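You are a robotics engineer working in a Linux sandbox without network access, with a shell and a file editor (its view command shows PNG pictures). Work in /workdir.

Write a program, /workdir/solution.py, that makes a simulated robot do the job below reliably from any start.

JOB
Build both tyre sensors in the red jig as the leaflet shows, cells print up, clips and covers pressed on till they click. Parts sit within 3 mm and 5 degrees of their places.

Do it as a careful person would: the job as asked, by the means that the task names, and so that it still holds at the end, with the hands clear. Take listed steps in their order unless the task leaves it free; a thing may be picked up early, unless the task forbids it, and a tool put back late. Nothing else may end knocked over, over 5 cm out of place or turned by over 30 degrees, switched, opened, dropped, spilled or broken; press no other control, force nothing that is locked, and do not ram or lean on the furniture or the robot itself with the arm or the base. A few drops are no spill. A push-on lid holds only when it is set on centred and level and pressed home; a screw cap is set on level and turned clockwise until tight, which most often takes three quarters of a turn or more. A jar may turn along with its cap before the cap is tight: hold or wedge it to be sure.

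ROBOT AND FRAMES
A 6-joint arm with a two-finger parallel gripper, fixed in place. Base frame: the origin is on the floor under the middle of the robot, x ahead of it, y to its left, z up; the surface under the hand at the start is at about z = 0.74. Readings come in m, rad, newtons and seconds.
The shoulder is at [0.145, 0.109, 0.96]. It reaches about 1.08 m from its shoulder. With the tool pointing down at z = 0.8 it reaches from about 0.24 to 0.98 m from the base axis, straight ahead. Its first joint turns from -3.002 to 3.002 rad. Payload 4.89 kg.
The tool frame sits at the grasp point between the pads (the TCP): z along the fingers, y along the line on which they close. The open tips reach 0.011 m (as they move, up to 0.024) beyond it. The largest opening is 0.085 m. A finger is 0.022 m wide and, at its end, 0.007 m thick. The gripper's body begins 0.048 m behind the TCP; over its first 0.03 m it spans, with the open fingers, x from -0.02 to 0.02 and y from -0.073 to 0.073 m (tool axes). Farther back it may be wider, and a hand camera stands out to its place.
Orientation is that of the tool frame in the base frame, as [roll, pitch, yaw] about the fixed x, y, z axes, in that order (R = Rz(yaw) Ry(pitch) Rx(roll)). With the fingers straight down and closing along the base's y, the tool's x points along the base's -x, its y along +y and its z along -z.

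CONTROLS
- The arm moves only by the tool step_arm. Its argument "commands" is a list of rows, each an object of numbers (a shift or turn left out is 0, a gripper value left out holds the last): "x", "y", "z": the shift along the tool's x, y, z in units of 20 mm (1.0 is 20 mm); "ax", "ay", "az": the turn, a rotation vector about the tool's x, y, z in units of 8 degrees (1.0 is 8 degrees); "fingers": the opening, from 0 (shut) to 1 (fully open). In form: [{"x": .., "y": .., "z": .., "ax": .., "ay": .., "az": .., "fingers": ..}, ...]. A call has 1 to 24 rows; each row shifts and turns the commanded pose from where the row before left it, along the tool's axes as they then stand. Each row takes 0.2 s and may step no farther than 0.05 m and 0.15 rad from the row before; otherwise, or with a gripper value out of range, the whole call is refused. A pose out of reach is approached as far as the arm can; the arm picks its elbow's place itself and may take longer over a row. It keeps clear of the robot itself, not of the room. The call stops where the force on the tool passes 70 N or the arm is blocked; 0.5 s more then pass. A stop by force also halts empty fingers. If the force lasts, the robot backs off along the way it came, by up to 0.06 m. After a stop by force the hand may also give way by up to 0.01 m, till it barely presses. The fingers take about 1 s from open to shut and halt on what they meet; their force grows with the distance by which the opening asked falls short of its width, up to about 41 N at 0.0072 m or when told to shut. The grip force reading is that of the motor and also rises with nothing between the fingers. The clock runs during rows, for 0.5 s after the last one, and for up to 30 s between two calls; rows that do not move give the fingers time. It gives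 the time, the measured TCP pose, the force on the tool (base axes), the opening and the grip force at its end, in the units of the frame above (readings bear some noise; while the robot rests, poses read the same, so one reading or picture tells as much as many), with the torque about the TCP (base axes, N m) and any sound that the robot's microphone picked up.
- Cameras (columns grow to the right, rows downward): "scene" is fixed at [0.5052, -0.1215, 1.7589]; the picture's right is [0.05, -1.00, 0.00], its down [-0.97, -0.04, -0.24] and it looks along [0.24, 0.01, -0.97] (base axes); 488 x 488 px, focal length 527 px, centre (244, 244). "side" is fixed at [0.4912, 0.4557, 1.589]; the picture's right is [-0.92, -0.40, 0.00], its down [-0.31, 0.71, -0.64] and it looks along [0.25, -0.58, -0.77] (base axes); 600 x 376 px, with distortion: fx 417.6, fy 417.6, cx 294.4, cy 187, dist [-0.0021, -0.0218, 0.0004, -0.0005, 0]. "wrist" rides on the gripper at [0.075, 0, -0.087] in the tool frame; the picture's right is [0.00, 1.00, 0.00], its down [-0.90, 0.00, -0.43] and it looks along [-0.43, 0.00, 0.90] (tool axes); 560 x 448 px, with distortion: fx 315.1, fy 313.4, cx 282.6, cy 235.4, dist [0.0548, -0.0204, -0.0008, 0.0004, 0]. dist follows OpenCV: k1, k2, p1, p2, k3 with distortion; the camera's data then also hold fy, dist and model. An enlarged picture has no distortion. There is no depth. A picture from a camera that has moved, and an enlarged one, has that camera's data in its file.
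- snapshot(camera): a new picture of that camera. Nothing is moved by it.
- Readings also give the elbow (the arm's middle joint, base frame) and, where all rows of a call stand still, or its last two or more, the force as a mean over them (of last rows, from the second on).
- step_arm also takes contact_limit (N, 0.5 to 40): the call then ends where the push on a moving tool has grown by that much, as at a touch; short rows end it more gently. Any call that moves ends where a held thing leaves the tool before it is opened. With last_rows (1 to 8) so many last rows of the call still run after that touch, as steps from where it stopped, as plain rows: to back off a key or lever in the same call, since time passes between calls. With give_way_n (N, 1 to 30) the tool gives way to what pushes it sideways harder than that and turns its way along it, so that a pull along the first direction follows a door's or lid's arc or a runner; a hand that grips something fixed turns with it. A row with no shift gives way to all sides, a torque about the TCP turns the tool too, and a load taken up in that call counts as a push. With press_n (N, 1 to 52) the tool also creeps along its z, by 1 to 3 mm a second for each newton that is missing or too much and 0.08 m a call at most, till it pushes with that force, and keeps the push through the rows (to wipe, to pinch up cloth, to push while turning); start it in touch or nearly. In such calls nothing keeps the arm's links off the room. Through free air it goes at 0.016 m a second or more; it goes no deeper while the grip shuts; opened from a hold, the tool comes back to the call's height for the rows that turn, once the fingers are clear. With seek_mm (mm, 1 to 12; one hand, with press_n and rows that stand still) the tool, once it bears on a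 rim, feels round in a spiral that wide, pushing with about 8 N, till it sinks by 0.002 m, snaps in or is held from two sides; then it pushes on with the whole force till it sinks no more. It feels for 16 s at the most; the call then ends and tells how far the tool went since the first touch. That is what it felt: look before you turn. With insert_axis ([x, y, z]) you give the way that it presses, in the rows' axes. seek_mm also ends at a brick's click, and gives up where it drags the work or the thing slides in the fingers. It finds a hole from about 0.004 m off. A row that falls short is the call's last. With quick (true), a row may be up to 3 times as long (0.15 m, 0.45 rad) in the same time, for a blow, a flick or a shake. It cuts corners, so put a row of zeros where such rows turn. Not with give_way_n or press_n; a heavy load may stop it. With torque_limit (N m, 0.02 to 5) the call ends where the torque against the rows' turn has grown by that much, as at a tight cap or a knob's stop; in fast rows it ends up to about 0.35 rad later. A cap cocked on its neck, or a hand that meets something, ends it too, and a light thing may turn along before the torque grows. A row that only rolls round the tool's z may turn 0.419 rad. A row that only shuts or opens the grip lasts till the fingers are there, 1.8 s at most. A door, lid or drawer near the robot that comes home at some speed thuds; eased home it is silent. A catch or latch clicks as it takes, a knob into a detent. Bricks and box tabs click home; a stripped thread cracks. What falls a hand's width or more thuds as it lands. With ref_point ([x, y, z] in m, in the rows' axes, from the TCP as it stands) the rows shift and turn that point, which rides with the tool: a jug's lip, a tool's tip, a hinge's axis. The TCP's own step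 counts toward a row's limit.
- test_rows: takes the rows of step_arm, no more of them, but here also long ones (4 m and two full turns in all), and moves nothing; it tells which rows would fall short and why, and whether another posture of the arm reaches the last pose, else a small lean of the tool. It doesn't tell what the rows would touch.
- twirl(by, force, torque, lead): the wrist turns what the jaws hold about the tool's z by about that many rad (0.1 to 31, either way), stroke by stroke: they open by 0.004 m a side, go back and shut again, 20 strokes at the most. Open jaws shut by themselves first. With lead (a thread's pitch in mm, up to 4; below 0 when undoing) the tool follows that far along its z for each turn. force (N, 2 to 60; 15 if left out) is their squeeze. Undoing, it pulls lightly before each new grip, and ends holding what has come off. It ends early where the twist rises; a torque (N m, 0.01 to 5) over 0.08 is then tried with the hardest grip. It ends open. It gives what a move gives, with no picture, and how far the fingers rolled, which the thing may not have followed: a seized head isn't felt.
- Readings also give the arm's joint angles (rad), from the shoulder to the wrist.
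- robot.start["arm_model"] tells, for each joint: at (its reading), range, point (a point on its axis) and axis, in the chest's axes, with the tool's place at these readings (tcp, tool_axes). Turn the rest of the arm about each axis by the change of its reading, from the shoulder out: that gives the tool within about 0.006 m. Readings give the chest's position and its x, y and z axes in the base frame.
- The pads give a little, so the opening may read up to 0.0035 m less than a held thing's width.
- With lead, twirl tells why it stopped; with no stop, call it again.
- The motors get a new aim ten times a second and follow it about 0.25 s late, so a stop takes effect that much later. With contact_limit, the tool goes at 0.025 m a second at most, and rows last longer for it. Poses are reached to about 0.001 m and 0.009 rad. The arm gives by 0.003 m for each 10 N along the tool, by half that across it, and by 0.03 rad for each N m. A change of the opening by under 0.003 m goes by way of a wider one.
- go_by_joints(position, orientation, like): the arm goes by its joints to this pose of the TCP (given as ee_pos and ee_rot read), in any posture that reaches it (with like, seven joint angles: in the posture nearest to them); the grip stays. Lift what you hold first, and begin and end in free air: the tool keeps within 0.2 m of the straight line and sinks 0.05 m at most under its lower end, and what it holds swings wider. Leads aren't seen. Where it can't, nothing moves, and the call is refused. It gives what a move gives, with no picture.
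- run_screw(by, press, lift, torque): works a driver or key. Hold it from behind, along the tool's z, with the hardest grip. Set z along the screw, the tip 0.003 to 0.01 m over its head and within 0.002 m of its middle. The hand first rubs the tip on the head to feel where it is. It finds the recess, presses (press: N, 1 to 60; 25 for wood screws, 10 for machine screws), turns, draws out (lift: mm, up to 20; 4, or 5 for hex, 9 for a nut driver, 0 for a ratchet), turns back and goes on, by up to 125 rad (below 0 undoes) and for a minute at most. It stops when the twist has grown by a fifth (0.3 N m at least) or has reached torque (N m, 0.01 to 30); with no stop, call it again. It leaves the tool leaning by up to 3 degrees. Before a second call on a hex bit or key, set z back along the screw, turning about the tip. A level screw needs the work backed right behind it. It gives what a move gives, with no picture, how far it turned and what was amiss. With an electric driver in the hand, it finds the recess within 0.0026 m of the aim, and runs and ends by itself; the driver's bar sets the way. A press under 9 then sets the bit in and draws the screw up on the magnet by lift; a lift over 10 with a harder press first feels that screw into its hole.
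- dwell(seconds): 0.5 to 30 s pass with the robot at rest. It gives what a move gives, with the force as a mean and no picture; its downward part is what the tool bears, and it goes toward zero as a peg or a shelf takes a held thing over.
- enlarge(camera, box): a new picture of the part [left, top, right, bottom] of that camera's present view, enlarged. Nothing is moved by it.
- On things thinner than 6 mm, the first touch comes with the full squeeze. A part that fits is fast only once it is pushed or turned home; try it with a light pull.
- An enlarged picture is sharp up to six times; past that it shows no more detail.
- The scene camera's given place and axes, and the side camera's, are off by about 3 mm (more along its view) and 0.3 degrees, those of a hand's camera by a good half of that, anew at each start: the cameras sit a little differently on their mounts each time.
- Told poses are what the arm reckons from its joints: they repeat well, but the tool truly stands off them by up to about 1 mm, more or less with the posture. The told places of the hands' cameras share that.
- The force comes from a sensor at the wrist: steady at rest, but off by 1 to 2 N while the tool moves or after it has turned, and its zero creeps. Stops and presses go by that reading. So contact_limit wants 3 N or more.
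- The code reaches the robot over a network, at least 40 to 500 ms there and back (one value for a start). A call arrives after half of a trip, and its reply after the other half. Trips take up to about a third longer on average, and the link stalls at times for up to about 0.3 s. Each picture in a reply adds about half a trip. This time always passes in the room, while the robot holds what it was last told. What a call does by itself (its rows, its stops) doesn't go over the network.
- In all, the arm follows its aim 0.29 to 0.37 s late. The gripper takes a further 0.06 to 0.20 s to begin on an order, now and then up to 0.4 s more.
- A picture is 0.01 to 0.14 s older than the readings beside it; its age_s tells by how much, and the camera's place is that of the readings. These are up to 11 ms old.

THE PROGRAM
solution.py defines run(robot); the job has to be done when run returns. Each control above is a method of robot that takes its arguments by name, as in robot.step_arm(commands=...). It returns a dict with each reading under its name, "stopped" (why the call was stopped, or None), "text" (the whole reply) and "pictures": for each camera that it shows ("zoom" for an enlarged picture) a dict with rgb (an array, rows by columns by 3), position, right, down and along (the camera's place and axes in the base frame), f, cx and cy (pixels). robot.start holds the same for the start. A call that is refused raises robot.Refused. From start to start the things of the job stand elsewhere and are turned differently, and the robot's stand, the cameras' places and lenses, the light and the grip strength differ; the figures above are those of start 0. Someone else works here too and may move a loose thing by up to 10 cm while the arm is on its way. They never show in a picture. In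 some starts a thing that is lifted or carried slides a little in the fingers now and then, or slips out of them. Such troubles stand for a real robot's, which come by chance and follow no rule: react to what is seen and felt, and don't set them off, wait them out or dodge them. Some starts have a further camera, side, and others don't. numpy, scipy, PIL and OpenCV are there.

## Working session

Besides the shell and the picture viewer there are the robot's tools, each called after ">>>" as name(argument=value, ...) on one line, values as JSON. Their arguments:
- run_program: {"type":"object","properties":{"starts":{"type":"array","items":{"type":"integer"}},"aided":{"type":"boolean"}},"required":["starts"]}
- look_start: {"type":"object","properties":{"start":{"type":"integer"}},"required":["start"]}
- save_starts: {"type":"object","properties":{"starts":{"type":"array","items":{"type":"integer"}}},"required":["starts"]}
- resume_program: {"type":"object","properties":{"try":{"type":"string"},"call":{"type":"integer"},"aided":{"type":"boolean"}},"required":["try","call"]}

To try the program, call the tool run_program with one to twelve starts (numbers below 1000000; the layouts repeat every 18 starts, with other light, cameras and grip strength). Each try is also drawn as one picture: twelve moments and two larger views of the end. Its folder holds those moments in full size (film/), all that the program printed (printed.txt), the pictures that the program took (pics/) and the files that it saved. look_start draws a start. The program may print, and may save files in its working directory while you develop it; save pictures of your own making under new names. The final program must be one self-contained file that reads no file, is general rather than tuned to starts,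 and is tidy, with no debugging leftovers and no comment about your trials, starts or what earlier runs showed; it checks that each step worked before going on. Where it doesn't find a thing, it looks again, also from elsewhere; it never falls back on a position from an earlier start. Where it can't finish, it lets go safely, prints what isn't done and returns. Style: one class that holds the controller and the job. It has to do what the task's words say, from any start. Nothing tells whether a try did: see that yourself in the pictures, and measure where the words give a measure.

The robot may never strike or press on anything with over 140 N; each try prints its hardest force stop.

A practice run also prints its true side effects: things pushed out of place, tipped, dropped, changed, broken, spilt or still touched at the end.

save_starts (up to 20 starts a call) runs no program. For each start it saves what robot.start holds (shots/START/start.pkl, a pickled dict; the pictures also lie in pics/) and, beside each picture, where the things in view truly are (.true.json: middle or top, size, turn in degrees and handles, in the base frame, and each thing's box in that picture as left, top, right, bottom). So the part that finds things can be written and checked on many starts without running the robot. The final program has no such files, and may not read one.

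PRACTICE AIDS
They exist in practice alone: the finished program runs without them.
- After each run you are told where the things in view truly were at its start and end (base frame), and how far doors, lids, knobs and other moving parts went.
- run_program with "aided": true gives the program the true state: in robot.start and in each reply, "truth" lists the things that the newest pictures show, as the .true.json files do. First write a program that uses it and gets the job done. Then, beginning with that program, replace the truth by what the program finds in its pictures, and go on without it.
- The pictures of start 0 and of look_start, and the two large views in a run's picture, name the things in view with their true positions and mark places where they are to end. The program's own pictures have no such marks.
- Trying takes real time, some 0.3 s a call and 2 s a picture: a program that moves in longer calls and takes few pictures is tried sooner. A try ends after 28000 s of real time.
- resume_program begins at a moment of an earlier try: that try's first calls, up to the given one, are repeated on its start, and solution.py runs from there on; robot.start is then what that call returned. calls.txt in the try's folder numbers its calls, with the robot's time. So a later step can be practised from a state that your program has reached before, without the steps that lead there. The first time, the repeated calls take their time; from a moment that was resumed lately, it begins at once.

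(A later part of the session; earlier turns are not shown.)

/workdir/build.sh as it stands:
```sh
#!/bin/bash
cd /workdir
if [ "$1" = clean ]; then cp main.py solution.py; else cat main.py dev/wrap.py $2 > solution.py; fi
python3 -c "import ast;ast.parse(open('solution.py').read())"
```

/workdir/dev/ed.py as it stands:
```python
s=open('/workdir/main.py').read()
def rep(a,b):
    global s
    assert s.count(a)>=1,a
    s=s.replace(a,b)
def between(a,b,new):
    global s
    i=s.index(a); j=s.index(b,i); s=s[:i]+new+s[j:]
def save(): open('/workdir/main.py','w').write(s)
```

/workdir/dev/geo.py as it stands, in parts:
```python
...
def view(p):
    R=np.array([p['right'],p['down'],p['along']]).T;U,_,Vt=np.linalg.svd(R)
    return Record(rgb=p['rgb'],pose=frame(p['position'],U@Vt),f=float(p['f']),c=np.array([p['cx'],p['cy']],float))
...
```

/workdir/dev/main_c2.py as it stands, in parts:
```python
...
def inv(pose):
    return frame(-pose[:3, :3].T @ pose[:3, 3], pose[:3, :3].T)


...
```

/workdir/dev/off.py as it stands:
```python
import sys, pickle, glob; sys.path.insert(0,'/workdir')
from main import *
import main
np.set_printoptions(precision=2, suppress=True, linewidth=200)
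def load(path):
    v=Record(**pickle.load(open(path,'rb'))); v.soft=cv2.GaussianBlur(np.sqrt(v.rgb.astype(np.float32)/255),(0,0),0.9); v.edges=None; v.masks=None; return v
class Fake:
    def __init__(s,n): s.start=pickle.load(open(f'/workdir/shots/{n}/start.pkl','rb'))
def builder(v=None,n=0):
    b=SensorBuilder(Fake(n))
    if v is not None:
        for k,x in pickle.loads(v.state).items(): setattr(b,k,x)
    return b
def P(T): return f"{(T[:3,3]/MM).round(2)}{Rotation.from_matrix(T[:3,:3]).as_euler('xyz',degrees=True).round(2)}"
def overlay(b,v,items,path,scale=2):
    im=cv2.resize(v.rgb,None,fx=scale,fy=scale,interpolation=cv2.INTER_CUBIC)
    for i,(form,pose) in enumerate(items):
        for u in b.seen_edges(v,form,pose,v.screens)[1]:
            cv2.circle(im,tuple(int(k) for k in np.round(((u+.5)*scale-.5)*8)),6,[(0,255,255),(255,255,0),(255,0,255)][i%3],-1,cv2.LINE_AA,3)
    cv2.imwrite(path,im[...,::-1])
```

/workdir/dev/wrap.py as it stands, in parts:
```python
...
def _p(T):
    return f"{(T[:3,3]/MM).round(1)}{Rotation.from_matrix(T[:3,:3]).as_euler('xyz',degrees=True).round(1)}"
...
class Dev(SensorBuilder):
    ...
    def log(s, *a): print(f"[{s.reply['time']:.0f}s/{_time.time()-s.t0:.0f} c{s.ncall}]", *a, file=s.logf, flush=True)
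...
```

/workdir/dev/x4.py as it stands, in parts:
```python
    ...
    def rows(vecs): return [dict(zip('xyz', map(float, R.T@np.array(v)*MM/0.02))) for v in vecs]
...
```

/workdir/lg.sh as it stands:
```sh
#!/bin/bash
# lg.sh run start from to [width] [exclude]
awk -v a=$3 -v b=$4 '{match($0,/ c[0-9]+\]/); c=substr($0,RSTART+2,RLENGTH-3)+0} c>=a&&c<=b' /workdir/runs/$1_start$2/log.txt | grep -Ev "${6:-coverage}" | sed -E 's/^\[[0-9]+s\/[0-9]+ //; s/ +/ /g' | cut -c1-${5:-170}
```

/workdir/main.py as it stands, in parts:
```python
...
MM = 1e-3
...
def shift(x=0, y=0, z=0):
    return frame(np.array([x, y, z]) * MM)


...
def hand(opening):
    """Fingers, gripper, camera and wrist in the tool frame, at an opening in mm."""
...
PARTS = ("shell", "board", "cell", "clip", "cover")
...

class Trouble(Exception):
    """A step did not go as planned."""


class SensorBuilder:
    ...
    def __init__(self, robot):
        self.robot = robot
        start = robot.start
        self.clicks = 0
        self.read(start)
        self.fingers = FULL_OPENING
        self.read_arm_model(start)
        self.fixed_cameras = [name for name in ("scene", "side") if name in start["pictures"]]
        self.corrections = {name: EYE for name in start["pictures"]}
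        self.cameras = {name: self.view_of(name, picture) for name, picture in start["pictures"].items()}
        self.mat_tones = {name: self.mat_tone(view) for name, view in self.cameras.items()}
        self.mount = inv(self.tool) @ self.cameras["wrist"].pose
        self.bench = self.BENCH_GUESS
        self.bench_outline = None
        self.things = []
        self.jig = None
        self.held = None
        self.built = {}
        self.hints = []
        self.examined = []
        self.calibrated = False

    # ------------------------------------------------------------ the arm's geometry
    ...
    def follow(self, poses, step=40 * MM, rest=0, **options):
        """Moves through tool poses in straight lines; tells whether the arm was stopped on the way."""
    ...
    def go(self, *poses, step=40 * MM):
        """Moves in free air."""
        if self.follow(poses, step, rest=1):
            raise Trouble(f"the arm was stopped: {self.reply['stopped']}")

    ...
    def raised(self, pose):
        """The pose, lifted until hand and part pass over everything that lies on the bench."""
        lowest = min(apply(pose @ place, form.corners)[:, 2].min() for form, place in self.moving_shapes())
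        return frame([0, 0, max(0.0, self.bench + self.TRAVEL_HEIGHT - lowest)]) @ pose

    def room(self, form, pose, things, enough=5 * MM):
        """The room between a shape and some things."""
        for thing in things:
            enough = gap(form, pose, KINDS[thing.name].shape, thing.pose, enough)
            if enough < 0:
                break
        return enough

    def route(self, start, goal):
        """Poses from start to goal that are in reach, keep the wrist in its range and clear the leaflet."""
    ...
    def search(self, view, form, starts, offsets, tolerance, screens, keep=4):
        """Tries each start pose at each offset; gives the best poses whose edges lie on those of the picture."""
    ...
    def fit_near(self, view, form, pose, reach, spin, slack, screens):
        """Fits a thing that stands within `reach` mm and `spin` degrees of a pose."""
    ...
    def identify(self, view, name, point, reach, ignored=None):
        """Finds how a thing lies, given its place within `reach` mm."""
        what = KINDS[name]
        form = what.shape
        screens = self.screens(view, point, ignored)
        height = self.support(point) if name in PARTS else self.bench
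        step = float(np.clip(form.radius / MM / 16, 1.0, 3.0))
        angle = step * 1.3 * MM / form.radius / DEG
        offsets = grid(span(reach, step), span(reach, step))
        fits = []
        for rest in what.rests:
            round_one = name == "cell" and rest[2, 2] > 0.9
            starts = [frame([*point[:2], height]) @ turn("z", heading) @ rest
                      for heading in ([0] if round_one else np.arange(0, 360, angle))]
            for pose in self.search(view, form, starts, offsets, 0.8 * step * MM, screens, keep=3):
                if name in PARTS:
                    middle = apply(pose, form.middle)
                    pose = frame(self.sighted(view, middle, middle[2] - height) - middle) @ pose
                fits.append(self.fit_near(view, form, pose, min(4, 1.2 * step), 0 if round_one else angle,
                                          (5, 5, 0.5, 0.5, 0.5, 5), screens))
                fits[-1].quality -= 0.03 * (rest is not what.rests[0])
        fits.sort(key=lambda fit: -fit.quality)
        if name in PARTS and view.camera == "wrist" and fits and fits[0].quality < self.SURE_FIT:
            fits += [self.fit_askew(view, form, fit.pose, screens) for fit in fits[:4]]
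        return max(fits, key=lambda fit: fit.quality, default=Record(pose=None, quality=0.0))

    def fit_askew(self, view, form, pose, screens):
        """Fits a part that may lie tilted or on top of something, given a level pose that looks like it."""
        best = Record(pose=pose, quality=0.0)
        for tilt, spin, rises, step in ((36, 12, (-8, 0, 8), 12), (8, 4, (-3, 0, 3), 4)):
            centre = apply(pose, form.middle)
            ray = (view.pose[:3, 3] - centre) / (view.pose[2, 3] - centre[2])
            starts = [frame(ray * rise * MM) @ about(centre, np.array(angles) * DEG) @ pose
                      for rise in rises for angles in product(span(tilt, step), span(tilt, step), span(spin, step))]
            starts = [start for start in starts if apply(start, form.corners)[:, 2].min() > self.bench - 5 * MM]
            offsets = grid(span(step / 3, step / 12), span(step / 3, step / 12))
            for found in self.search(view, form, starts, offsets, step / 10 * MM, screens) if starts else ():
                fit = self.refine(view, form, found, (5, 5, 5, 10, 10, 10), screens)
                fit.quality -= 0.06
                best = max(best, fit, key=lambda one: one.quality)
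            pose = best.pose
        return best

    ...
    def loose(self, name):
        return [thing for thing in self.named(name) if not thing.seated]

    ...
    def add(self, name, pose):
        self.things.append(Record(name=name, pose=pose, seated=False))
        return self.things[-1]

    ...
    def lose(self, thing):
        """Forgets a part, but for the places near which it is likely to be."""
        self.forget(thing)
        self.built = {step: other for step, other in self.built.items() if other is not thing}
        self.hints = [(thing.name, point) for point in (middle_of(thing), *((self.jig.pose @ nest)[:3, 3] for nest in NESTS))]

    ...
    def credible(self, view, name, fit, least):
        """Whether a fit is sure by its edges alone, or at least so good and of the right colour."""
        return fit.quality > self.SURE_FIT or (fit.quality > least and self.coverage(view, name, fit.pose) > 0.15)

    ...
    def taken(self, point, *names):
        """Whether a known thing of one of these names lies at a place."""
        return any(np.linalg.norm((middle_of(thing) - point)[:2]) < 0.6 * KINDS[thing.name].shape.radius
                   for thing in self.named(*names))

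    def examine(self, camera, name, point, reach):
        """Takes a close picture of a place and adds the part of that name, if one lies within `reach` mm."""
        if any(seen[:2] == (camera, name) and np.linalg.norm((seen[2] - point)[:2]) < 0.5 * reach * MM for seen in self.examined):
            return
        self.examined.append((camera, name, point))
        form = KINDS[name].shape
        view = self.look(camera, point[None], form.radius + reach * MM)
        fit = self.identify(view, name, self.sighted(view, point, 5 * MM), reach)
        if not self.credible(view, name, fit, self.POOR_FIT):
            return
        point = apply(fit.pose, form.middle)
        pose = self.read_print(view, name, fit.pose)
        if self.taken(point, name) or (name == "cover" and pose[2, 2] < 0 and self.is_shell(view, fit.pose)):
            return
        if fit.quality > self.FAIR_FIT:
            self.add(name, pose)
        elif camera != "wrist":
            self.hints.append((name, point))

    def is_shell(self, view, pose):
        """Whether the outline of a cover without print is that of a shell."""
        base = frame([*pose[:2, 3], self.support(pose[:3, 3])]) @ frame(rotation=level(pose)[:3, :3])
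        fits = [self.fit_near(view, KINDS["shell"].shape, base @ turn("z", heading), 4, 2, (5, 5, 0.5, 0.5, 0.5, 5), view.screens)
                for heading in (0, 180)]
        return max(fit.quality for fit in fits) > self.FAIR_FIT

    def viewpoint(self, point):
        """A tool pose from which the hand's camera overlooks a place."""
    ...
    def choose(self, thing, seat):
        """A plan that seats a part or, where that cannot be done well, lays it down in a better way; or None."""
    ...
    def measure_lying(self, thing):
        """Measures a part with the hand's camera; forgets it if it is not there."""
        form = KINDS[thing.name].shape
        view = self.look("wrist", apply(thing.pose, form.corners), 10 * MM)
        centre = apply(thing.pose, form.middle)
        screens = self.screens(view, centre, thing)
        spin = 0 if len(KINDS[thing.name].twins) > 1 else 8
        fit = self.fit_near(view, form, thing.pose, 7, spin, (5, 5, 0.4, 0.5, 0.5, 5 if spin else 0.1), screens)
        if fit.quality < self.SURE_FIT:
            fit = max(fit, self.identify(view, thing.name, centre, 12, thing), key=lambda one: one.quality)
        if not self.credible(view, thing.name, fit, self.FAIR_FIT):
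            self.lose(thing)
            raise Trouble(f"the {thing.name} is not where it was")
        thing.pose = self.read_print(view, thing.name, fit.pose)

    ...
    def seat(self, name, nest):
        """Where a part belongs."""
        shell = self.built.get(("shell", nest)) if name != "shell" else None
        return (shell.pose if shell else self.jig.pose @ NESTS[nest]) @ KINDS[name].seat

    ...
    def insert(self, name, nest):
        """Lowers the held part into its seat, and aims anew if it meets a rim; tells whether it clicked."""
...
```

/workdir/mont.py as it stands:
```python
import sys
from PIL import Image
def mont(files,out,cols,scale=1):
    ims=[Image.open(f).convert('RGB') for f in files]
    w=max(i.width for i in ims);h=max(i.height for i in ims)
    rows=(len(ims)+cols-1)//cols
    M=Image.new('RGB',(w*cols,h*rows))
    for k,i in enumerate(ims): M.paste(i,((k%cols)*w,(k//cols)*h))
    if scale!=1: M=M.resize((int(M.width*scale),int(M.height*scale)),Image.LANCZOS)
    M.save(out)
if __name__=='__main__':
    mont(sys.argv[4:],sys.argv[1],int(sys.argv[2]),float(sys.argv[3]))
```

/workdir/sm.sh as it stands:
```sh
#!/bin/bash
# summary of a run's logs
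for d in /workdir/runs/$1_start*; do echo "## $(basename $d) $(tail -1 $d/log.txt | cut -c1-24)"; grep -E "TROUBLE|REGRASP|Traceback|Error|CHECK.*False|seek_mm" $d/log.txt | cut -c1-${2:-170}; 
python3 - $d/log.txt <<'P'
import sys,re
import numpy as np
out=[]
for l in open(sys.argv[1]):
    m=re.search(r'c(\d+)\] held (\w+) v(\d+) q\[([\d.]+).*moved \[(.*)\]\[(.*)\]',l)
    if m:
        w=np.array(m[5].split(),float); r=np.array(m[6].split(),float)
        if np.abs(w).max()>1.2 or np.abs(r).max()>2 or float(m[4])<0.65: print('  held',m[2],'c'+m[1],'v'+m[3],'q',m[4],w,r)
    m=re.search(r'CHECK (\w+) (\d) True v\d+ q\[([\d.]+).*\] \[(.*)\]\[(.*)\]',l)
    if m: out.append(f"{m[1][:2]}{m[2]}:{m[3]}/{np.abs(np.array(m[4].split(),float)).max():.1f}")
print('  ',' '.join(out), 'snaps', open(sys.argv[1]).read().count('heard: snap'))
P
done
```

```bash
cd /workdir && python3 - <<'E'
import sys; sys.path.insert(0,'dev')
from ed import *; import ed
between('''                fits.append(self.fit_near(view, form, pose, min(4, 1.2 * step)''','''    def fit_askew(''','''                fit = self.fit_near(view, form, pose, min(4, 1.2 * step), 0 if round_one else angle,
                                    (5, 5, 0.5, 0.5, 0.5, 5), screens)
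                fits.append(self.discounted(fit, 0 if rest is what.rests[0] else 0.03))
        fits.sort(key=self.merit, reverse=True)
        if name in PARTS and view.camera == "wrist" and fits and fits[0].quality < self.SURE_FIT:
            fits += [self.fit_askew(view, form, fit.pose, screens) for fit in fits[:4]]
        return max(fits, key=self.merit, default=NO_FIT)

    def discounted(self, fit, doubt):
        """Lowers the quality of a fit by a doubt, and where only a small piece of the thing is in sight."""
        fit.quality = (fit.quality - doubt) * min(1, fit.share / self.IN_SIGHT)
        return fit

    @staticmethod
    def merit(fit):
        """Of two fits that are about as good, the one that explains more edges is the better."""
        return fit.quality * fit.found ** 0.25

''')
rep('''        best = Record(pose=pose, quality=0.0)
        for tilt''','''        best = NO_FIT
        for tilt''')
rep('''                fit.quality -= 0.06
                best = max(best, fit, key=lambda one: one.quality)
            pose = best.pose
''','''                best = max(best, self.discounted(fit, 0.06), key=self.merit)
            pose = pose if best is NO_FIT else best.pose
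''')
rep('''            fit = max(fit, self.identify(view, thing.name, centre, 12, thing), key=lambda one: one.quality)
        if not self.credible(view, thing.name, fit, self.FAIR_FIT):
            self.lose(thing)
''','''            fit = max(fit, self.identify(view, thing.name, centre, 12, thing), key=self.merit)
        if not self.credible(view, thing.name, fit, self.FAIR_FIT):
            self.lose(thing)
            self.empty_places.append(centre)
''')
rep('''class Trouble(Exception):''','''NO_FIT = Record(pose=None, quality=0.0, found=0.0, share=0.0)


class Trouble(Exception):''')
rep('''        self.examined = []
        self.calibrated = False''','''        self.examined = []
        self.empty_places = []
        self.calibrated = False''')
between('''        if self.taken(point, name) or (name == "cover"''','''    def is_shell(''','''        if self.taken(point, name) or (name == "cover" and pose[2, 2] < 0 and self.is_shell(view, fit.pose)):
            return
        if camera == "wrist":
            if fit.quality > self.FAIR_FIT:
                self.add(name, pose)
        elif self.viewpoint(point) is not None:
            refuted = any(np.linalg.norm(point - place) < 15 * MM for place in self.empty_places)
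            if fit.quality > self.FAIR_FIT and not refuted:
                self.add(name, pose)
            else:
                self.hints.append((name, point))

''')
ed.save()
E
cat > dev/tid.py <<'E'
import warnings; warnings.filterwarnings('ignore')
from off import *
import re,time
# re-run identify on the fixed cameras' pictures of some runs
for d in sys.argv[1:]:
  k=int(d.split('start')[1])
  for l in open(f'/workdir/runs/{d}/log.txt'):
    m=re.search(r'\] identify (\w+) (\w+) v(\d+) q\[(.*?)\] \[(.*?)\]\[(.*?)\]',l)
    if not m or m[1] not in ('board','cell'): continue
    v=load(f'/workdir/runs/{d}/v/{int(m[3]):03d}.pkl'); b=builder(v,k)
    f=b.identify(v,m[1],np.array(m[5].split(),float)*MM,10)
    print(d,m[1],m[3],m[4][:10],m[6],'->',round(f.quality,2),P(f.pose) if f.pose is not None else None)
    if int(m[3])>20: break
E
cd dev && python3 tid.py 019_start10 018_start12 019_start14
```

```text
019_start10 cell 9 0.97, 0.75   97.3   90.  -161.  -> 0.24 [1242.45  325.81  752.25][ -9.35  89.98 -95.66]
019_start10 cell 10 0.83, 0.38  0.  -0.  -0.1 -> 0.83 [ 920.5  -241.59  759.99][ 0.04  0.   -0.09]
019_start10 board 12 0.95, 0.88  180.    -0.  -108.1 -> 0.88 [ 865.63 -274.14  760.  ][   0.02    0.04 -108.05]
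019_start10 board 13 0.88, 0.83  180.   -0. -108. -> 0.83 [ 905.57 -287.23  760.  ][   0.02    0.04 -108.01]
019_start10 board 28 0.97, 0.68   -0.1    0.1 -108.  -> 0.88 [ 865.67 -269.79  765.92][ 175.54    2.5  -109.83]
018_start12 cell 10 0.83, 0.47 0. 0. 0. -> 0.83 [ 824.36 -272.91  759.98][0.04 0.04 0.02]
018_start12 cell 11 0.83, 0.44 0.1 0.  0.1 -> 0.82 [ 865.04 -262.27  759.98][0.06 0.04 0.06]
018_start12 board 13 0.85, 0.83 180.    0.1 -75.4 -> 0.84 [ 836.41 -319.49  759.99][  0.01   0.04 -75.53]
018_start12 board 14 0.84, 0.79 -180.     0.1  -75.3 -> 0.8 [ 877.01 -308.84  760.  ][  0.02   0.05 -75.46]
018_start12 board 27 0.97, 0.68  -0.1   0.1 -75.6 -> 0.7 [ 877.99 -307.93  770.12][169.97  -9.95 -78.81]
019_start14 cell 8 0.82, 0.45 0.1 0.1 0.  -> 0.83 [ 778.19 -287.92  760.46][ 0.06  0.08 -0.04]
019_start14 cell 9 0.83, 0.41 0.1 0.1 0.  -> 0.83 [ 820.18 -291.22  759.97][0.06 0.06 0.03]
019_start14 board 11 0.85, 0.72   0.    0.1 -94.5 -> 0.85 [ 774.6  -335.81  759.98][  0.01   0.06 -94.49]
019_start14 board 12 0.85, 0.72   0.    0.1 -94.6 -> 0.85 [ 816.42 -338.95  759.98][  0.     0.05 -94.62]
019_start14 cell 42 0.82, 0.4,  0.1  0.1 -0.1 -> 0.82 [ 773.24 -292.23  759.29][ 0.05  0.08 -0.01]
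```

```bash
cd /workdir && cat > dev/drop.py <<'E'

# practice of the recovery: lets each part go once on the way to its seat
class Drop(Dev):
    WHICH = ('shell','board','cell','clip','cover'); REACH = 0.16; CHANCE = 1.0
    armed = None
    def insert(s, name, nest):
        if not hasattr(s, 'dropped'): s.dropped = set(); s.rng = np.random.default_rng(int(abs(s.cameras['scene'].told[0,3])*1e7))
        if name in s.WHICH and (name, nest) not in s.dropped:
            s.dropped.add((name, nest))
            if s.rng.random() < s.CHANCE:
                goal = s.raised(s.seat(name, nest) @ inv(s.held.pose))
                poses = s.route(s.tool, goal)
                d = np.array([np.linalg.norm((p[:2,3]-goal[:2,3])) for p in poses])
                i = int(np.argmin(np.abs(d - s.rng.uniform(0, min(d[0], s.REACH)))))
                i = min(i, len(poses)-1)
                if i > 6: s.go(*poses[:i-5]); poses = poses[i-5:]; i = 5
                s.armed = max(0, i-1)
                s.follow(poses[:i+2], rest=2)
                s.log('DROPPED', name, nest, 'at', _p(poses[i]))
                s.send([{'fingers': 0.0}, {'z': 0.0}]); s.log('still held?')
        return super().insert(name, nest)
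    def send(s, rows, **o):
        if s.armed is not None:
            rows[min(s.armed, len(rows)-1)]['fingers'] = min(1.0, (s.held.width+14)/85); s.armed = None
        return super().send(rows, **o)
DEV = Drop
E
sed -i 's/grep -E "TROUBLE|/grep -E "DROPPED|NONE|TROUBLE|/' sm.sh; ./build.sh dev dev/drop.py
```

```text
(no output)
```

>>> run_program(starts=[18,22,28,33])

```text
start 18: the program ran to its end; ended at 1478 s after 688 calls; force stops 0; side effects: none; picture: runs/020_start18/film.png
truly, at the start (base frame, m): sensor shell middle [0.688, -0.089, 0.752], turned 179.0 degrees; radio board middle [0.875, -0.357, 0.764], turned -101.0 degrees; button cell middle [0.883, -0.309, 0.762], turned -101.0 degrees; sensor shell middle [0.883, 0.23, 0.752], turned 26.0 degrees; radio board middle [0.916, -0.364, 0.764], turned -101.0 degrees; button cell middle [0.925, -0.317, 0.762], turned -101.0 degrees; contact clip middle [0.767, -0.2, 0.742], turned -89.0 degrees; snap cover middle [0.826, 0.108, 0.746], turned 137.0 degrees; contact clip middle [0.672, -0.26, 0.742], turned 154.0 degrees; snap cover middle [0.643, 0.052, 0.746], turned 118.0 degrees
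truly, at the end (base frame, m): sensor shell middle [0.874, -0.045, 0.764], turned -91.0 degrees; radio board middle [0.849, -0.061, 0.761], turned -90.0 degrees; button cell middle [0.893, -0.182, 0.754], turned -137.0 degrees; sensor shell middle [0.874, -0.156, 0.764], turned -90.0 degrees; radio board middle [0.916, -0.364, 0.764], turned -101.0 degrees; button cell middle [0.925, -0.317, 0.762], turned -101.0 degrees; contact clip middle [0.767, -0.2, 0.742], turned -89.0 degrees; snap cover middle [0.826, 0.108, 0.746], turned 137.0 degrees; contact clip middle [0.672, -0.26, 0.742], turned 154.0 degrees; snap cover middle [0.643, 0.052, 0.746], turned 118.0 degrees
shell 1: the shell left the fingers
shell 2: the shell left the fingers
board 1: the board left the fingers
board 1: the fingers met something on the way to the board
board 1: the fingers met something on the way to the board
cell 1: the cell left the fingers
cell 1: the cell is not where it was
cell 1: the cell is not where it was
cell 1: no way to grip the cell
cell 1: the cell is not where it was
cell 1: the fingers missed the cell
cell 1: no way to grip the cell
cell 1: the cell is not where it was
cell 1: the fingers missed the cell
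Not done: cell 1, clip 1, cover 1, board 2, cell 2, clip 2, cover 2

start 22: the program ran to its end; ended at 1180 s after 651 calls; force stops 0; side effects: none; picture: runs/020_start22/film.png
truly, at the start (base frame, m): sensor shell middle [0.778, 0.14, 0.752], turned 53.0 degrees; radio board middle [0.614, -0.236, 0.764], turned -89.0 degrees; button cell middle [0.612, -0.188, 0.762], turned -89.0 degrees; sensor shell middle [0.67, 0.294, 0.752], turned -42.0 degrees; radio board middle [0.656, -0.235, 0.764], turned -89.0 degrees; button cell middle [0.654, -0.187, 0.762], turned -89.0 degrees; contact clip middle [0.794, -0.17, 0.742], turned -178.0 degrees; snap cover middle [0.563, -0.035, 0.746], turned -74.0 degrees; contact clip middle [0.602, -0.125, 0.742], turned 114.0 degrees; snap cover middle [0.557, 0.076, 0.746], turned 20.0 degrees; small parts stand middle [0.635, -0.239, 0.75], turned -89.0 degrees
truly, at the end (base frame, m): sensor shell middle [0.724, 0.056, 0.764], turned -90.0 degrees; radio board middle [0.701, -0.073, 0.761], turned -91.0 degrees; button cell middle [0.701, 0.076, 0.759], turned -150.0 degrees; sensor shell middle [0.724, -0.056, 0.764], turned -90.0 degrees; radio board middle [0.701, 0.039, 0.761], turned -90.0 degrees; button cell middle [0.701, -0.035, 0.759], turned 80.0 degrees; contact clip middle [0.7, -0.044, 0.76], turned -89.0 degrees; snap cover middle [0.7, -0.056, 0.763], turned -90.0 degrees; contact clip middle [0.701, 0.067, 0.76], turned -90.0 degrees; snap cover middle [0.701, 0.056, 0.763], turned -90.0 degrees; small parts stand middle [0.635, -0.239, 0.75], turned -89.0 degrees
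shell 1: the shell is not where it was
shell 1: the shell left the fingers
shell 2: the shell left the fingers
board 1: the board left the fingers
cell 1: the cell left the fingers
clip 1: the clip left the fingers
cover 1: the cover left the fingers
board 2: the board left the fingers
cell 2: the cell left the fingers
clip 2: the clip left the fingers
cover 2: the cover left the fingers
Both sensors are built.

start 28: the program ran to its end; ended at 1292 s after 637 calls; force stops 0; side effects: none; picture: runs/020_start28/film.png
truly, at the start (base frame, m): sensor shell middle [0.571, 0.079, 0.752], turned 140.0 degrees; radio board middle [0.865, -0.271, 0.764], turned -108.0 degrees; button cell middle [0.88, -0.225, 0.762], turned -108.0 degrees; sensor shell middle [0.739, 0.129, 0.752], turned -150.0 degrees; radio board middle [0.905, -0.284, 0.764], turned -108.0 degrees; button cell middle [0.92, -0.238, 0.762], turned -108.0 degrees; contact clip middle [0.854, -0.484, 0.742], turned -146.0 degrees; snap cover middle [0.632, -0.091, 0.746], turned -113.0 degrees; contact clip middle [0.747, -0.279, 0.742], turned 58.0 degrees; snap cover middle [0.883, 0.045, 0.746], turned -10.0 degrees
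truly, at the end (base frame, m): sensor shell middle [0.823, -0.157, 0.764], turned -90.0 degrees; radio board middle [0.801, -0.063, 0.761], turned -89.0 degrees; button cell middle [0.799, -0.023, 0.759], turned -44.0 degrees; sensor shell middle [0.824, -0.044, 0.764], turned -89.0 degrees; radio board middle [0.799, -0.174, 0.761], turned -91.0 degrees; button cell middle [0.799, -0.136, 0.759], turned -18.0 degrees; snap cover middle [0.8, -0.157, 0.763], turned -90.0 degrees; contact clip middle [0.8, -0.033, 0.76], turned -90.0 degrees; snap cover middle [0.8, -0.045, 0.763], turned -89.0 degrees
shell 1: the shell left the fingers
shell 2: the shell left the fingers
board 1: the board left the fingers
cell 1: the cell left the fingers
cell 1: the fingers missed the cell
clip 1: the clip left the fingers
cover 1: the cover left the fingers
cover 1: the cover is not where it was
board 2: the board left the fingers
cell 2: the cell left the fingers
clip 2: the clip left the fingers
cover 2: the cover left the fingers
Both sensors are built.

start 33: the program ran to its end; ended at 1090 s after 627 calls; force stops 0; side effects: none; picture: runs/020_start33/film.png
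truly, at the start (base frame, m): sensor shell middle [0.904, 0.313, 0.752], turned -43.0 degrees; radio board middle [0.849, -0.335, 0.764], turned -100.0 degrees; button cell middle [0.857, -0.287, 0.762], turned -100.0 degrees; sensor shell middle [0.66, 0.222, 0.752], turned -114.0 degrees; radio board middle [0.89, -0.342, 0.764], turned -100.0 degrees; button cell middle [0.899, -0.295, 0.762], turned -100.0 degrees; contact clip middle [0.789, -0.359, 0.742], turned -127.0 degrees; snap cover middle [0.687, -0.073, 0.746], turned 41.0 degrees; contact clip middle [0.579, -0.405, 0.742], turned -66.0 degrees; snap cover middle [0.612, 0.044, 0.746], turned -115.0 degrees
truly, at the end (base frame, m): sensor shell middle [0.823, -0.156, 0.764], turned -89.0 degrees; radio board middle [0.8, -0.062, 0.761], turned -90.0 degrees; button cell middle [0.798, -0.024, 0.759], turned -48.0 degrees; sensor shell middle [0.823, -0.045, 0.764], turned -90.0 degrees; radio board middle [0.799, -0.174, 0.761], turned -90.0 degrees; button cell middle [0.799, -0.136, 0.759], turned 170.0 degrees; contact clip middle [0.799, -0.033, 0.76], turned -89.0 degrees; snap cover middle [0.8, -0.045, 0.763], turned -90.0 degrees; contact clip middle [0.799, -0.145, 0.76], turned -90.0 degrees; snap cover middle [0.8, -0.157, 0.763], turned -89.0 degrees
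shell 1: the shell left the fingers
shell 2: the shell left the fingers
board 1: the board left the fingers
cell 1: the cell left the fingers
clip 1: the clip left the fingers
cover 1: the cover left the fingers
board 2: the board left the fingers
board 2: no way to grip the board
board 2: no way to grip the board
cell 2: the cell left the fingers
clip 2: the clip left the fingers
cover 2: the cover left the fingers
Both sensors are built.
```

```bash
cd /workdir; grep -E "DROPPED|NONE|TROUBLE|REGRASP|lying|add (cell|board)|plan" runs/020_start18/log.txt | sed -E 's/^\[[0-9]+s\/[0-9]+ //; s/ +/ /g' | cut -c1-150 | sed -n 15,110p
```

```text
c60] lying shell v33 q[0.87] [761.5 -73.7 738.7][ -0. -0. -132.9] moved [-0. -0.02 -0.07][-0.02 -0.01 -0.09]
c60] plan shell drop 0.5 seating w 15 tip [ 0. 29.5 4.8][180. 0. -90.] spare 9 cost -8.8 t 2.8
c77] plan shell drop 0.5 seating w 15 tip [ 0. 29.5 4.8][180. 0. -90.] spare 9 cost -8.6 t 1.7
c80] lying shell v37 q[0.85] [893.1 207.2 738.7][-0. 0.1 25.5] moved [ 0.04 0.71 -0.09][-0.07 0.01 -0.09]
c80] plan shell drop 0.5 seating w 15 tip [ 0. 29.5 4.8][180. 0. -90.] spare 9 cost -8.6 t 1.8
c89] DROPPED shell 1 at [880.1 -18.9 820.5][ 180. -0.4 -139.3]
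c90] TROUBLE the shell left the fingers
c99] add cell [ 923.9 -317.4 758.8][0.1 0.1 0.1]
c100] add cell [ 882.6 -309.6 759.3][ 0.1 0.1 -0. ]
c102] add board [ 915. -364.4 758.8][ -0. 0.1 -100.7]
c103] add board [ 873.9 -356.8 758.8][ -0. 0.1 -100.8]
c133] plan shell drop 0.5 seating w 15 tip [ 0. 29.5 4.8][180. 0. -90.] spare 9 cost -8.6 t 1.7
c136] lying shell v77 q[0.81] [866. 6.4 753.4][ -9.2 -6.9 -40. ] moved [-0.39 0.29 0.24][ 0.02 -0. 0.14]
c136] plan shell drop 0.5 seating w 15 tip [ 0. 29.5 4.8][180. 0. -90.] spare 9 cost -8.6 t 1.9
c154] plan board drop 0.5 seating w 14 tip [-1. 0. 3.][180. 0. 180.] spare 9 cost -6.2 t 2.0
c157] lying board v81 q[0.99] [ 874.3 -357.6 758.8][ -0.1 0.2 -100.7] moved [ 0.69 0.57 -0.04][-0.06 0.15 0.1 ]
c157] plan board drop 0.5 seating w 14 tip [-1. 0. 3.][180. 0. 180.] spare 9 cost -6.1 t 1.5
c165] DROPPED board 0 at [ 858.7 -159.4 818.7][-179.5 0.2 86.5]
c166] TROUBLE the board left the fingers
c175] add cell [ 923.9 -317.4 758.8][0.1 0.1 0.1]
c176] add cell [ 882.6 -309.6 759.3][0.1 0.1 0.1]
c178] add board [ 915. -364.4 758.8][ -0. 0.1 -100.6]
c180] add board [ 831.3 -244.1 747.4][180. -0. 9.9]
c180] plan board NONE [ 831.3 -244.1 747.4][180. -0. 9.9]
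c182] lying board None [ 834.1 -246.3 738.8][0. 0.1 9.8] moved [2.31 2.65 8.63][-179.91 -0.25 -0.23]
c182] plan board drop 0.5 seating w 14 tip [-1. 0. 3.][180. 0. 180.] spare 9 cost -6.3 t 1.5
c185] lying board v95 q[0.99] [ 833.9 -246.2 738.8][0.1 0.2 9.7] moved [-0.21 0.12 0.05][ 0.01 0.12 -0.05]
c185] plan board drop 0.5 seating w 14 tip [-1. 0. 3.][180. 0. 180.] spare 9 cost -6.3 t 1.1
c190] TROUBLE the fingers met something on the way to the board
c200] add cell [ 923.9 -317.4 758.8][0.1 0.1 0. ]
c201] add cell [ 882.6 -309.6 759.3][0.1 0.1 0.1]
c203] add board [ 915. -364.4 758.8][ -0. 0.1 -100.6]
c205] add board [ 831.3 -244.1 747.4][180. -0. 9.9]
c205] plan board NONE [ 831.3 -244.1 747.4][180. -0. 9.9]
c207] lying board None [ 834.1 -246.4 738.8][0. 0.1 9.7] moved [2.27 2.73 8.63][-179.91 -0.29 -0.21]
c207] plan board drop 0.5 seating w 14 tip [-1. 0. 3.][180. 0. 180.] spare 9 cost -6.3 t 1.1
c210] lying board v109 q[1.0] [ 834. -246.1 738.8][0.1 0.2 9.7] moved [-0.05 0.26 0.05][ 0.02 0.11 -0.03]
c210] plan board drop 0.5 seating w 14 tip [-1. 0. 3.][180. 0. 180.] spare 9 cost -6.3 t 2.4
c217] TROUBLE the fingers met something on the way to the board
c227] add cell [ 923.9 -317.4 758.8][0.1 0.1 0. ]
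c228] add cell [ 882.6 -309.6 759.3][0.1 0.1 0.1]
c230] add board [ 915. -364.4 758.8][ -0. 0.1 -100.6]
c232] add board [ 831.3 -244.1 747.4][180. -0. 9.9]
c232] plan board NONE [ 831.3 -244.1 747.4][180. -0. 9.9]
c234] lying board None [ 834.2 -246.3 738.8][0. 0.1 9.8] moved [2.46 2.73 8.61][-179.91 -0.23 -0.18]
c234] plan board drop 0.5 seating w 14 tip [-1. 0. 3.][180. 0. 180.] spare 9 cost -6.3 t 1.0
c237] lying board v123 q[0.99] [ 833.7 -246.1 738.8][0.1 0.2 9.7] moved [-0.47 0.28 0.05][ 0.01 0.15 -0.03]
c237] plan board drop 0.5 seating w 14 tip [-1. 0. 3.][180. 0. 180.] spare 9 cost -6.3 t 1.3
c264] plan cell drop 2.6 seating w 24.5 tip [0. 0. 1.1][180. 0. 180.] spare 9 cost -2.7 t 4.5
c267] lying cell v128 q[0.97] [ 883. -310.3 759.2][0.1 0.2 0.1] moved [ 0.4 -0.7 -0.13][ 0.07 0.1 -0. ]
c267] plan cell drop 2.6 seating w 24.5 tip [0. 0. 1.1][180. 0. 180.] spare 9 cost -2.7 t 2.5
c279] DROPPED cell 0 at [ 861.2 -119.8 816.7][180. 0.2 109.9]
c280] TROUBLE the cell left the fingers
c289] add cell [ 923.9 -317.4 758.8][0.1 0.1 0.1]
c291] add board [ 915. -364.4 758.8][ -0. 0.1 -100.6]
c317] add cell [896.8 -46.7 770.4][109. 51.7 20.2]
c317] plan cell NONE [896.8 -46.7 770.4][109. 51.7 20.2]
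c319] lying cell None [880.4 -44.5 792.3][-91.6 50.2 175.1] moved [-26.2 -0.56 -7.89][ 9.62 -11.2 -75.18]
c319] plan cell drop 3.2 REGRASP [699.8 -80. 738.8][ 0. 0. 180.] w 24.5 tip [-6.6 0. 5.2][180. 39. 0.] spare 9 cost 2.7 t 9.6
c322] lying cell None [880.4 -44.5 792.3][-91.6 50.2 175.1] moved [0. 0. 0.][-0. 0. 0.]
c322] TROUBLE the cell is not where it was
c331] add cell [ 923.9 -317.4 758.8][0.1 0.1 0.1]
c333] add board [ 915. -364.4 758.8][ -0. 0.1 -100.6]
c358] add cell [891.1 -45.3 776.2][-95.6 78. 175.4]
c358] plan cell drop 3.5 REGRASP [699.8 -80. 738.8][ 0. 0. -60.] w 24.5 tip [-4.4 0. 8. ][180. -65. 180.] spare 9 cost 3.8 t 5.0
c361] lying cell None [890.9 -55.5 776. ][136.8 -1.7 18. ] moved [ 0.03 -0.35 10.24][17.49 51.47 89.62]
c361] plan cell drop 0.0 REGRASP [697.3 -80. 751.1][-0. 90. 0.] w 24.5 tip [1.4 0. 3. ][ 0. 63. 0.] spare 9 cost 2.5 t 4.6
c364] lying cell None [885.3 -45.6 793.6][ 105.9 61.4 -170.4] moved [ -1.77 3.99 -20.5 ][ 85.28 -123.74 83.1 ]
c364] plan cell drop 3.6 REGRASP [699.8 -80. 738.8][ 0. 0. 180.] w 24.5 tip [5.9 0. 6.5][180. -52. -0.] spare 9 cost 3.3 t 12.2
c366] lying cell None [885.3 -45.6 793.6][ 105.9 61.4 -170.4] moved [0. 0. 0.][-0. -0. -0.]
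c366] TROUBLE the cell is not where it was
c375] add cell [ 923.9 -317.4 758.8][ 0.1 0.1 -0. ]
c377] add board [ 915. -364.4 758.8][ -0. 0.1 -100.6]
c401] add cell [896.9 -44.7 770.9][90.5 53.9 2.9]
c401] plan cell NONE [896.9 -44.7 770.9][90.5 53.9 2.9]
c403] lying cell None [881.4 -49.4 789. ][ 82.1 85.3 168.3] moved [-23.88 -1.93 3.89][-162.88 60.57 -2.06]
c403] plan cell drop 3.2 REGRASP [699.8 -80. 738.8][0. 0. 0.] w 24.5 tip [6.6 0. 5.2][180. 39. 180.] spare 9 cost 2.5 t 10.0
c406] lying cell None [865.5 -44.3 778.5][-107.3 55.6 -105.9] moved [11.8 15.36 3.84][ 83.41 29.76 -23.23]
c406] plan cell NONE [865.5 -44.3 778.5][-107.3 55.6 -105.9]
c406] TROUBLE no way to grip the cell
c415] add cell [ 923.9 -317.4 758.8][0.1 0.1 0.1]
c417] add board [ 915. -364.4 758.8][ -0. 0.1 -100.6]
c467] add cell [ 849.4 -184.6 762. ][-143.3 73.7 -28.7]
c467] plan cell NONE [ 849.4 -184.6 762. ][-143.3 73.7 -28.7]
c469] lying cell None [ 849.4 -184.6 762. ][-143.3 73.7 -28.7] moved [ 0. -0. 0.][-0. -0. 0.]
c469] TROUBLE the cell is not where it was
c477] add cell [ 923.9 -317.4 758.8][ 0.1 0.1 -0. ]
c479] add board [ 915. -364.4 758.8][ -0. 0.1 -100.6]
c504] add cell [ 880.2 -177.1 754.4][ 9.1 6.7 17.1]
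c504] plan cell drop 2.6 seating w 24.5 tip [-7. 0. 2.4][180. -5. 180.] spare 3 cost 3.1 t 4.0
c507] lying cell v326 q[0.96] [ 881.1 -177.8 754.2][ 9. 6.8 17.1] moved [ 0.66 -0.96 0.06][-0.12 0.07 -0.03]
c507] plan cell drop 2.6 seating w 24.5 tip [-7. 0. 2.4][180. -5. 180.] spare 3 cost 3.2 t 3.8
c514] TROUBLE the fingers missed the cell
c524] add cell [ 923.9 -317.4 758.8][0.1 0.1 0. ]
c526] add board [ 915. -364.4 758.8][ -0. 0.1 -100.6]
c577] add cell [ 880.2 -176.9 753. ][ 9.4 5. 16.1]
```

```bash
cd /workdir && ./lg.sh 020 18 185 192 190; ./lg.sh 020 18 507 515 190; grep -E "identify cell" runs/020_start18/log.txt | sed -E 's/^\[[0-9]+s\/[0-9]+ //; s/ +/ /g' | cut -c1-130 | awk -F'[c\\]]' '$2>285 && $2<325'; python3 mont.py /tmp/a.jpg 3 0.55 runs/020_start18/v/{095,326}.jpg runs/020_start18/v/{155,156,162,163}.jpg
```

```text
c185] lying board v95 q[0.99] [ 833.9 -246.2 738.8][0.1 0.2 9.7] moved [-0.21 0.12 0.05][ 0.01 0.12 -0.05]
c185] plan board drop 0.5 seating w 14 tip [-1. 0. 3.][180. 0. 180.] spare 9 cost -6.3 t 1.1
c186] mv 2 [ 833.5 -246.5 812.4] err [ 0.17 -0.2 0.13] 0.12 F [1.4, 2.8, 0.7] op 23.2 
c187] mv 1 [ 833.7 -246.4 815.6] err [0.2 0.1 0.37] 0.0 F [1.4, 2.4, 0.8] op 23.2 
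c188] mv 2 [ 832.4 -246. 815.6] err [-0.59 0.38 0.37] 0.19 F [1.1, 2.6, 0.8] op 23.2 
c189] mv 4 [ 833. -246.3 781.6] err [ 0.01 0.08 -0.85] 0.47 F [1.2, 1.3, 1.1] op 23.2 
c190] mv 7 {'contact_limit': 5.0} [ 832.9 -246.3 769.2] err [-0.1 0. 2.95] 0.11 F [-0.2, 0.2, 0.9] op 23.2 STOP
c190] TROUBLE the fingers met something on the way to the board
c190] === STOCK
c191] mv 4 [ 832.6 -247. 815.5] err [-0.3 -0.7 0.13] 0.13 F [-0.3, 0.4, -0.8] op 23.2 
c192] mv 2 [ 832.6 -246.9 815.3] err [ 0. 0.1 -0.2] 0.06 F [-0.1, 1.0, -0.7] op 85.1 
c507] print wrist 326 0.16 True
c507] lying cell v326 q[0.96] [ 881.1 -177.8 754.2][ 9. 6.8 17.1] moved [ 0.66 -0.96 0.06][-0.12 0.07 -0.03]
c507] plan cell drop 2.6 seating w 24.5 tip [-7. 0. 2.4][180. -5. 180.] spare 3 cost 3.2 t 3.8
c508] mv 2 [ 882.7 -184.5 818.3] err [ 0.38 -0.08 0.21] 0.08 F [1.2, 1.7, 1.7] op 27.1 
c509] mv 2 [ 884.9 -185.3 818.1] err [ 0.82 0.29 -0.28] 0.34 F [1.5, 1.7, 1.6] op 27.1 
c510] mv 3 [ 884.4 -185.6 795.8] err [ 0.32 -0.01 -0.13] 0.32 F [1.7, 2.0, 2.1] op 27.1 
c511] mv 3 [ 884.2 -185.5 793.6] err [ 0.21 0.15 -0.35] 0.06 F [1.6, 1.9, 1.5] op 27.1 
c512] mv 6 {'contact_limit': 5.0} [ 883.1 -186.1 779.8] err [-1.1 -0.6 0.07] 0.0 F [-0.3, 0.0, 0.4] op 27.1 
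c513] mv 2 [ 883.4 -186.2 782. ] err [ 0.3 -0.1 2.2] 0.14 F [0.2, -0.4, 5.4] op 0.0 
c514] mv 2 [ 883.4 -186.2 782.1] err [0. 0. 0.1] 0.14 F [-0.8, -0.3, -0.4] op 28.1 
c514] TROUBLE the fingers missed the cell
c514] === STOCK
c515] mv 4 [ 883.5 -186. 816.1] err [ 0.1 0.2 -2.19] 0.0 F [-0.7, 0.3, 0.3] op 28.1 
c289] identify cell scene v135 q[0.83, 0.41, 0.37, 0.36] [ 923.9 -317.4 758.8][0.1 0.1 0.1]
c310] identify cell side v156 q[0.4, 0.37, 0.32, 0.27] [ 859.4 -321.6 763.6][ 175.9 90. -168.2]
c311] identify cell side v157 q[0.53, 0.45, 0.41, 0.36] [ 760.3 -207.8 751.1][175. 90. -92.6]
c312] identify cell side v158 q[0.44, 0.38, 0.34, 0.26] [ 893.3 -158.6 778.1][179.3 90. 105.4]
c313] identify cell side v159 q[0.46, 0.44, 0.4, 0.27] [ 661.4 -253. 751.1][179.3 90. -23.9]
c314] identify cell side v160 q[0.38, 0.36, 0.36, 0.27] [ 855.8 -330.6 763.6][ -7. 90. 170.2]
c317] identify cell wrist v162 q[0.68, 0.66, 0.62, 0.62] [896.8 -46.7 770.4][109. 51.7 20.2]
c319] identify cell wrist v163 q[0.79, 0.78, 0.77, 0.76] [880.4 -44.5 792.3][-91.6 50.2 175.1]
c322] identify cell wrist v164 q[0.73, 0.72, 0.7, 0.69] [865.9 -45.3 777.5][-120.3 69.9 -120.5]
```

View /tmp/a.jpg

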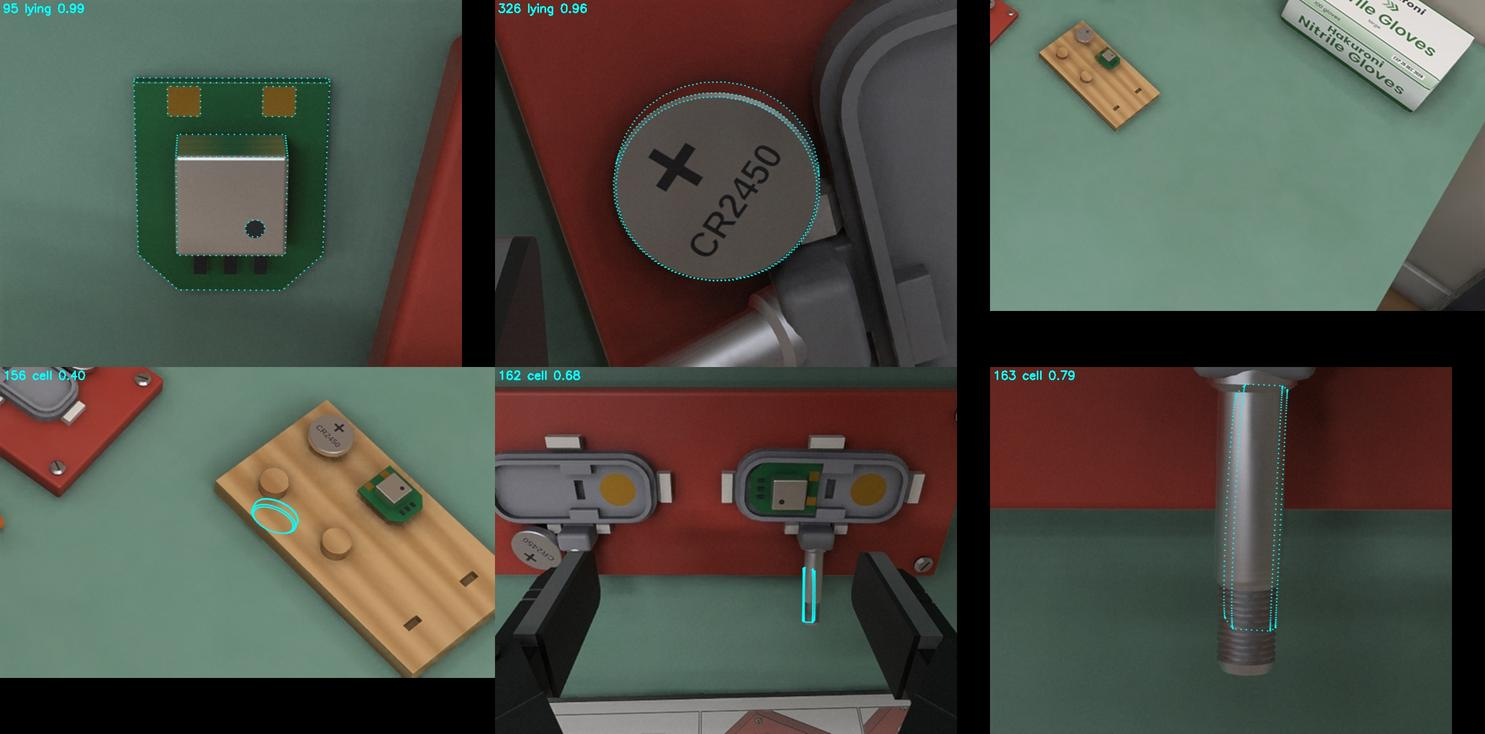

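```bash
cd /workdir && ./lg.sh 020 18 213 217 150; ./lg.sh 020 18 240 246 150; cat > /tmp/t.py <<'E'
import sys; sys.path.insert(0,'/workdir/dev')
import warnings; warnings.filterwarnings('ignore')
from off import *
v=load('/workdir/runs/020_start18/v/095.pkl'); b=builder(v,18)
print(P(b.jig.pose)); 
for t in b.things: print(t.name,P(t.pose))
th=b.loose('board')[-1]
p=b.choose(th,b.seat('board',0)); tool=th.pose@p.grip.pose; print(P(tool))
for dz in (0,1,2,3,4): print(dz,[round(b.room(hand(23.0),shift(z=dz)@tool,[o],0.02)/MM,1) for o in b.things if o is not th])
E
python3 /tmp/t.py; ls runs/020_start18/film runs/020_start18/pics | head -30
```

```text
c213] mv 2 [ 833.1 -245.9 815.5] err [0.02 0.41 0.27] 0.23 F [-0.1, 0.8, 0.2] op 23.2 
c214] mv 4 [ 833.3 -247.3 782.2] err [ 0.22 -0.99 -0.26] 0.31 F [-0.4, 1.1, 0.1] op 23.2 
c215] mv 3 [ 833.7 -246.3 780.5] err [0.52 0.1 0.05] 0.11 F [-0.7, 1.4, 0.3] op 23.2 
c216] mv 3 [ 833. -245.9 780.5] err [-0.17 0.45 0.04] 0.0 F [-0.3, 0.5, -0.3] op 23.2 
c217] mv 6 {'contact_limit': 5.0} [ 832.6 -246.3 769. ] err [-0.4 -0.4 2.74] 0.11 F [0.2, 0.3, 0.9] op 23.2 STOP
c217] TROUBLE the fingers met something on the way to the board
c217] === STOCK
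c240] mv 2 [ 832.7 -246.6 815. ] err [-0.17 -0.28 -0.23] 0.29 F [0.5, 0.3, -0.4] op 23.2 
c241] mv 4 [ 833.2 -245.5 782.4] err [ 0.33 0.82 -0.08] 0.28 F [-0.3, 0.5, 1.2] op 23.2 
c242] mv 3 [ 832.6 -246.4 780.5] err [-0.22 -0.06 0.02] 0.0 F [0.3, 0.3, 1.2] op 23.2 
c243] mv 6 {'contact_limit': 5.0} [ 832.1 -246.8 767.6] err [-0.5 -0.4 1.32] 0.16 F [1.1, -2.0, 1.4] op 22.8 
c244] mv 2 [ 832.3 -246.8 766.6] err [ 0.2 0. -1. ] 0.46 F [0.0, 0.1, -0.7] op 14.0 
c245] mv 5 [ 832.7 -246. 818.7] err [0.4 0.8 0.03] 0.0 F [-0.3, 0.1, -1.7] op 14.0 
c246] mv 15 [850.3 -60.5 818.4] err [-0.08 -0.11 -0.23] 0.33 F [-1.8, -2.6, -2.2] op 14.0 
[ 849.94 -100.9   738.74][ -0.02   0.   -90.09]
jig [ 849.94 -100.9   738.74][ -0.02   0.   -90.09]
shell [850.5  -44.78 750.76][ -0.07  -0.08 -90.18]
shell [ 850.28 -156.85  750.63][  0.02  -0.13 -89.93]
stand [ 893.7  -364.49  738.64][  -0.27    0.41 -100.52]
leaflet [1009.89 -102.52  738.83][0.   0.   2.28]
clip [ 664.45 -256.8   742.81][ -0.   -25.02 153.58]
clip [ 766.52 -208.59  742.82][  0.02 -25.05 -88.9 ]
cover [825.63 106.98 738.87][ -0.2   -0.05 136.53]
cover [643.23  50.6  738.73][  0.04  -0.05 117.82]
cell [ 923.88 -317.38  758.8 ][0.07 0.09 0.08]
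cell [ 882.62 -309.61  759.3 ][0.07 0.08 0.11]
board [ 914.98 -364.41  758.8 ][  -0.03    0.08 -100.6 ]
board [ 834.08 -246.28  738.75][0.05 0.11 9.76]
[ 833.15 -246.47  766.4 ][ 179.95   -0.11 -170.24]
0 [np.float64(4.4), 20.0, np.float64(19.6), np.float64(17.8), 20.0, 20.0, 20.0, 20.0, 20.0, 20.0, 20.0, 20.0]
1 [np.float64(4.4), 20.0, 20.0, np.float64(17.8), 20.0, 20.0, 20.0, 20.0, 20.0, 20.0, 20.0, 20.0]
2 [np.float64(4.4), 20.0, 20.0, np.float64(17.8), 20.0, 20.0, 20.0, 20.0, 20.0, 20.0, 20.0, 20.0]
3 [np.float64(4.4), 20.0, 20.0, np.float64(17.8), 20.0, 20.0, 20.0, 20.0, 20.0, 20.0, 20.0, 20.0]
4 [np.float64(4.4), 20.0, 20.0, np.float64(17.8), 20.0, 20.0, 20.0, 20.0, 20.0, 20.0, 20.0, 20.0]
runs/020_start18/film:
00_0s.png
01_46s.png
02_97s.png
03_148s.png
04_211s.png
05_342s.png
06_470s.png
07_758s.png
08_894s.png
09_1062s.png
10_1311s.png
11_1478s.png

runs/020_start18/pics:
000_scene.json
000_scene.png
000_side.json
000_side.png
000_wrist.json
000_wrist.png
001_zoom.json
001_zoom.png
002_zoom.json
002_zoom.png
003_zoom.json
003_zoom.png
004_zoom.json
004_zoom.png
005_zoom.json
```

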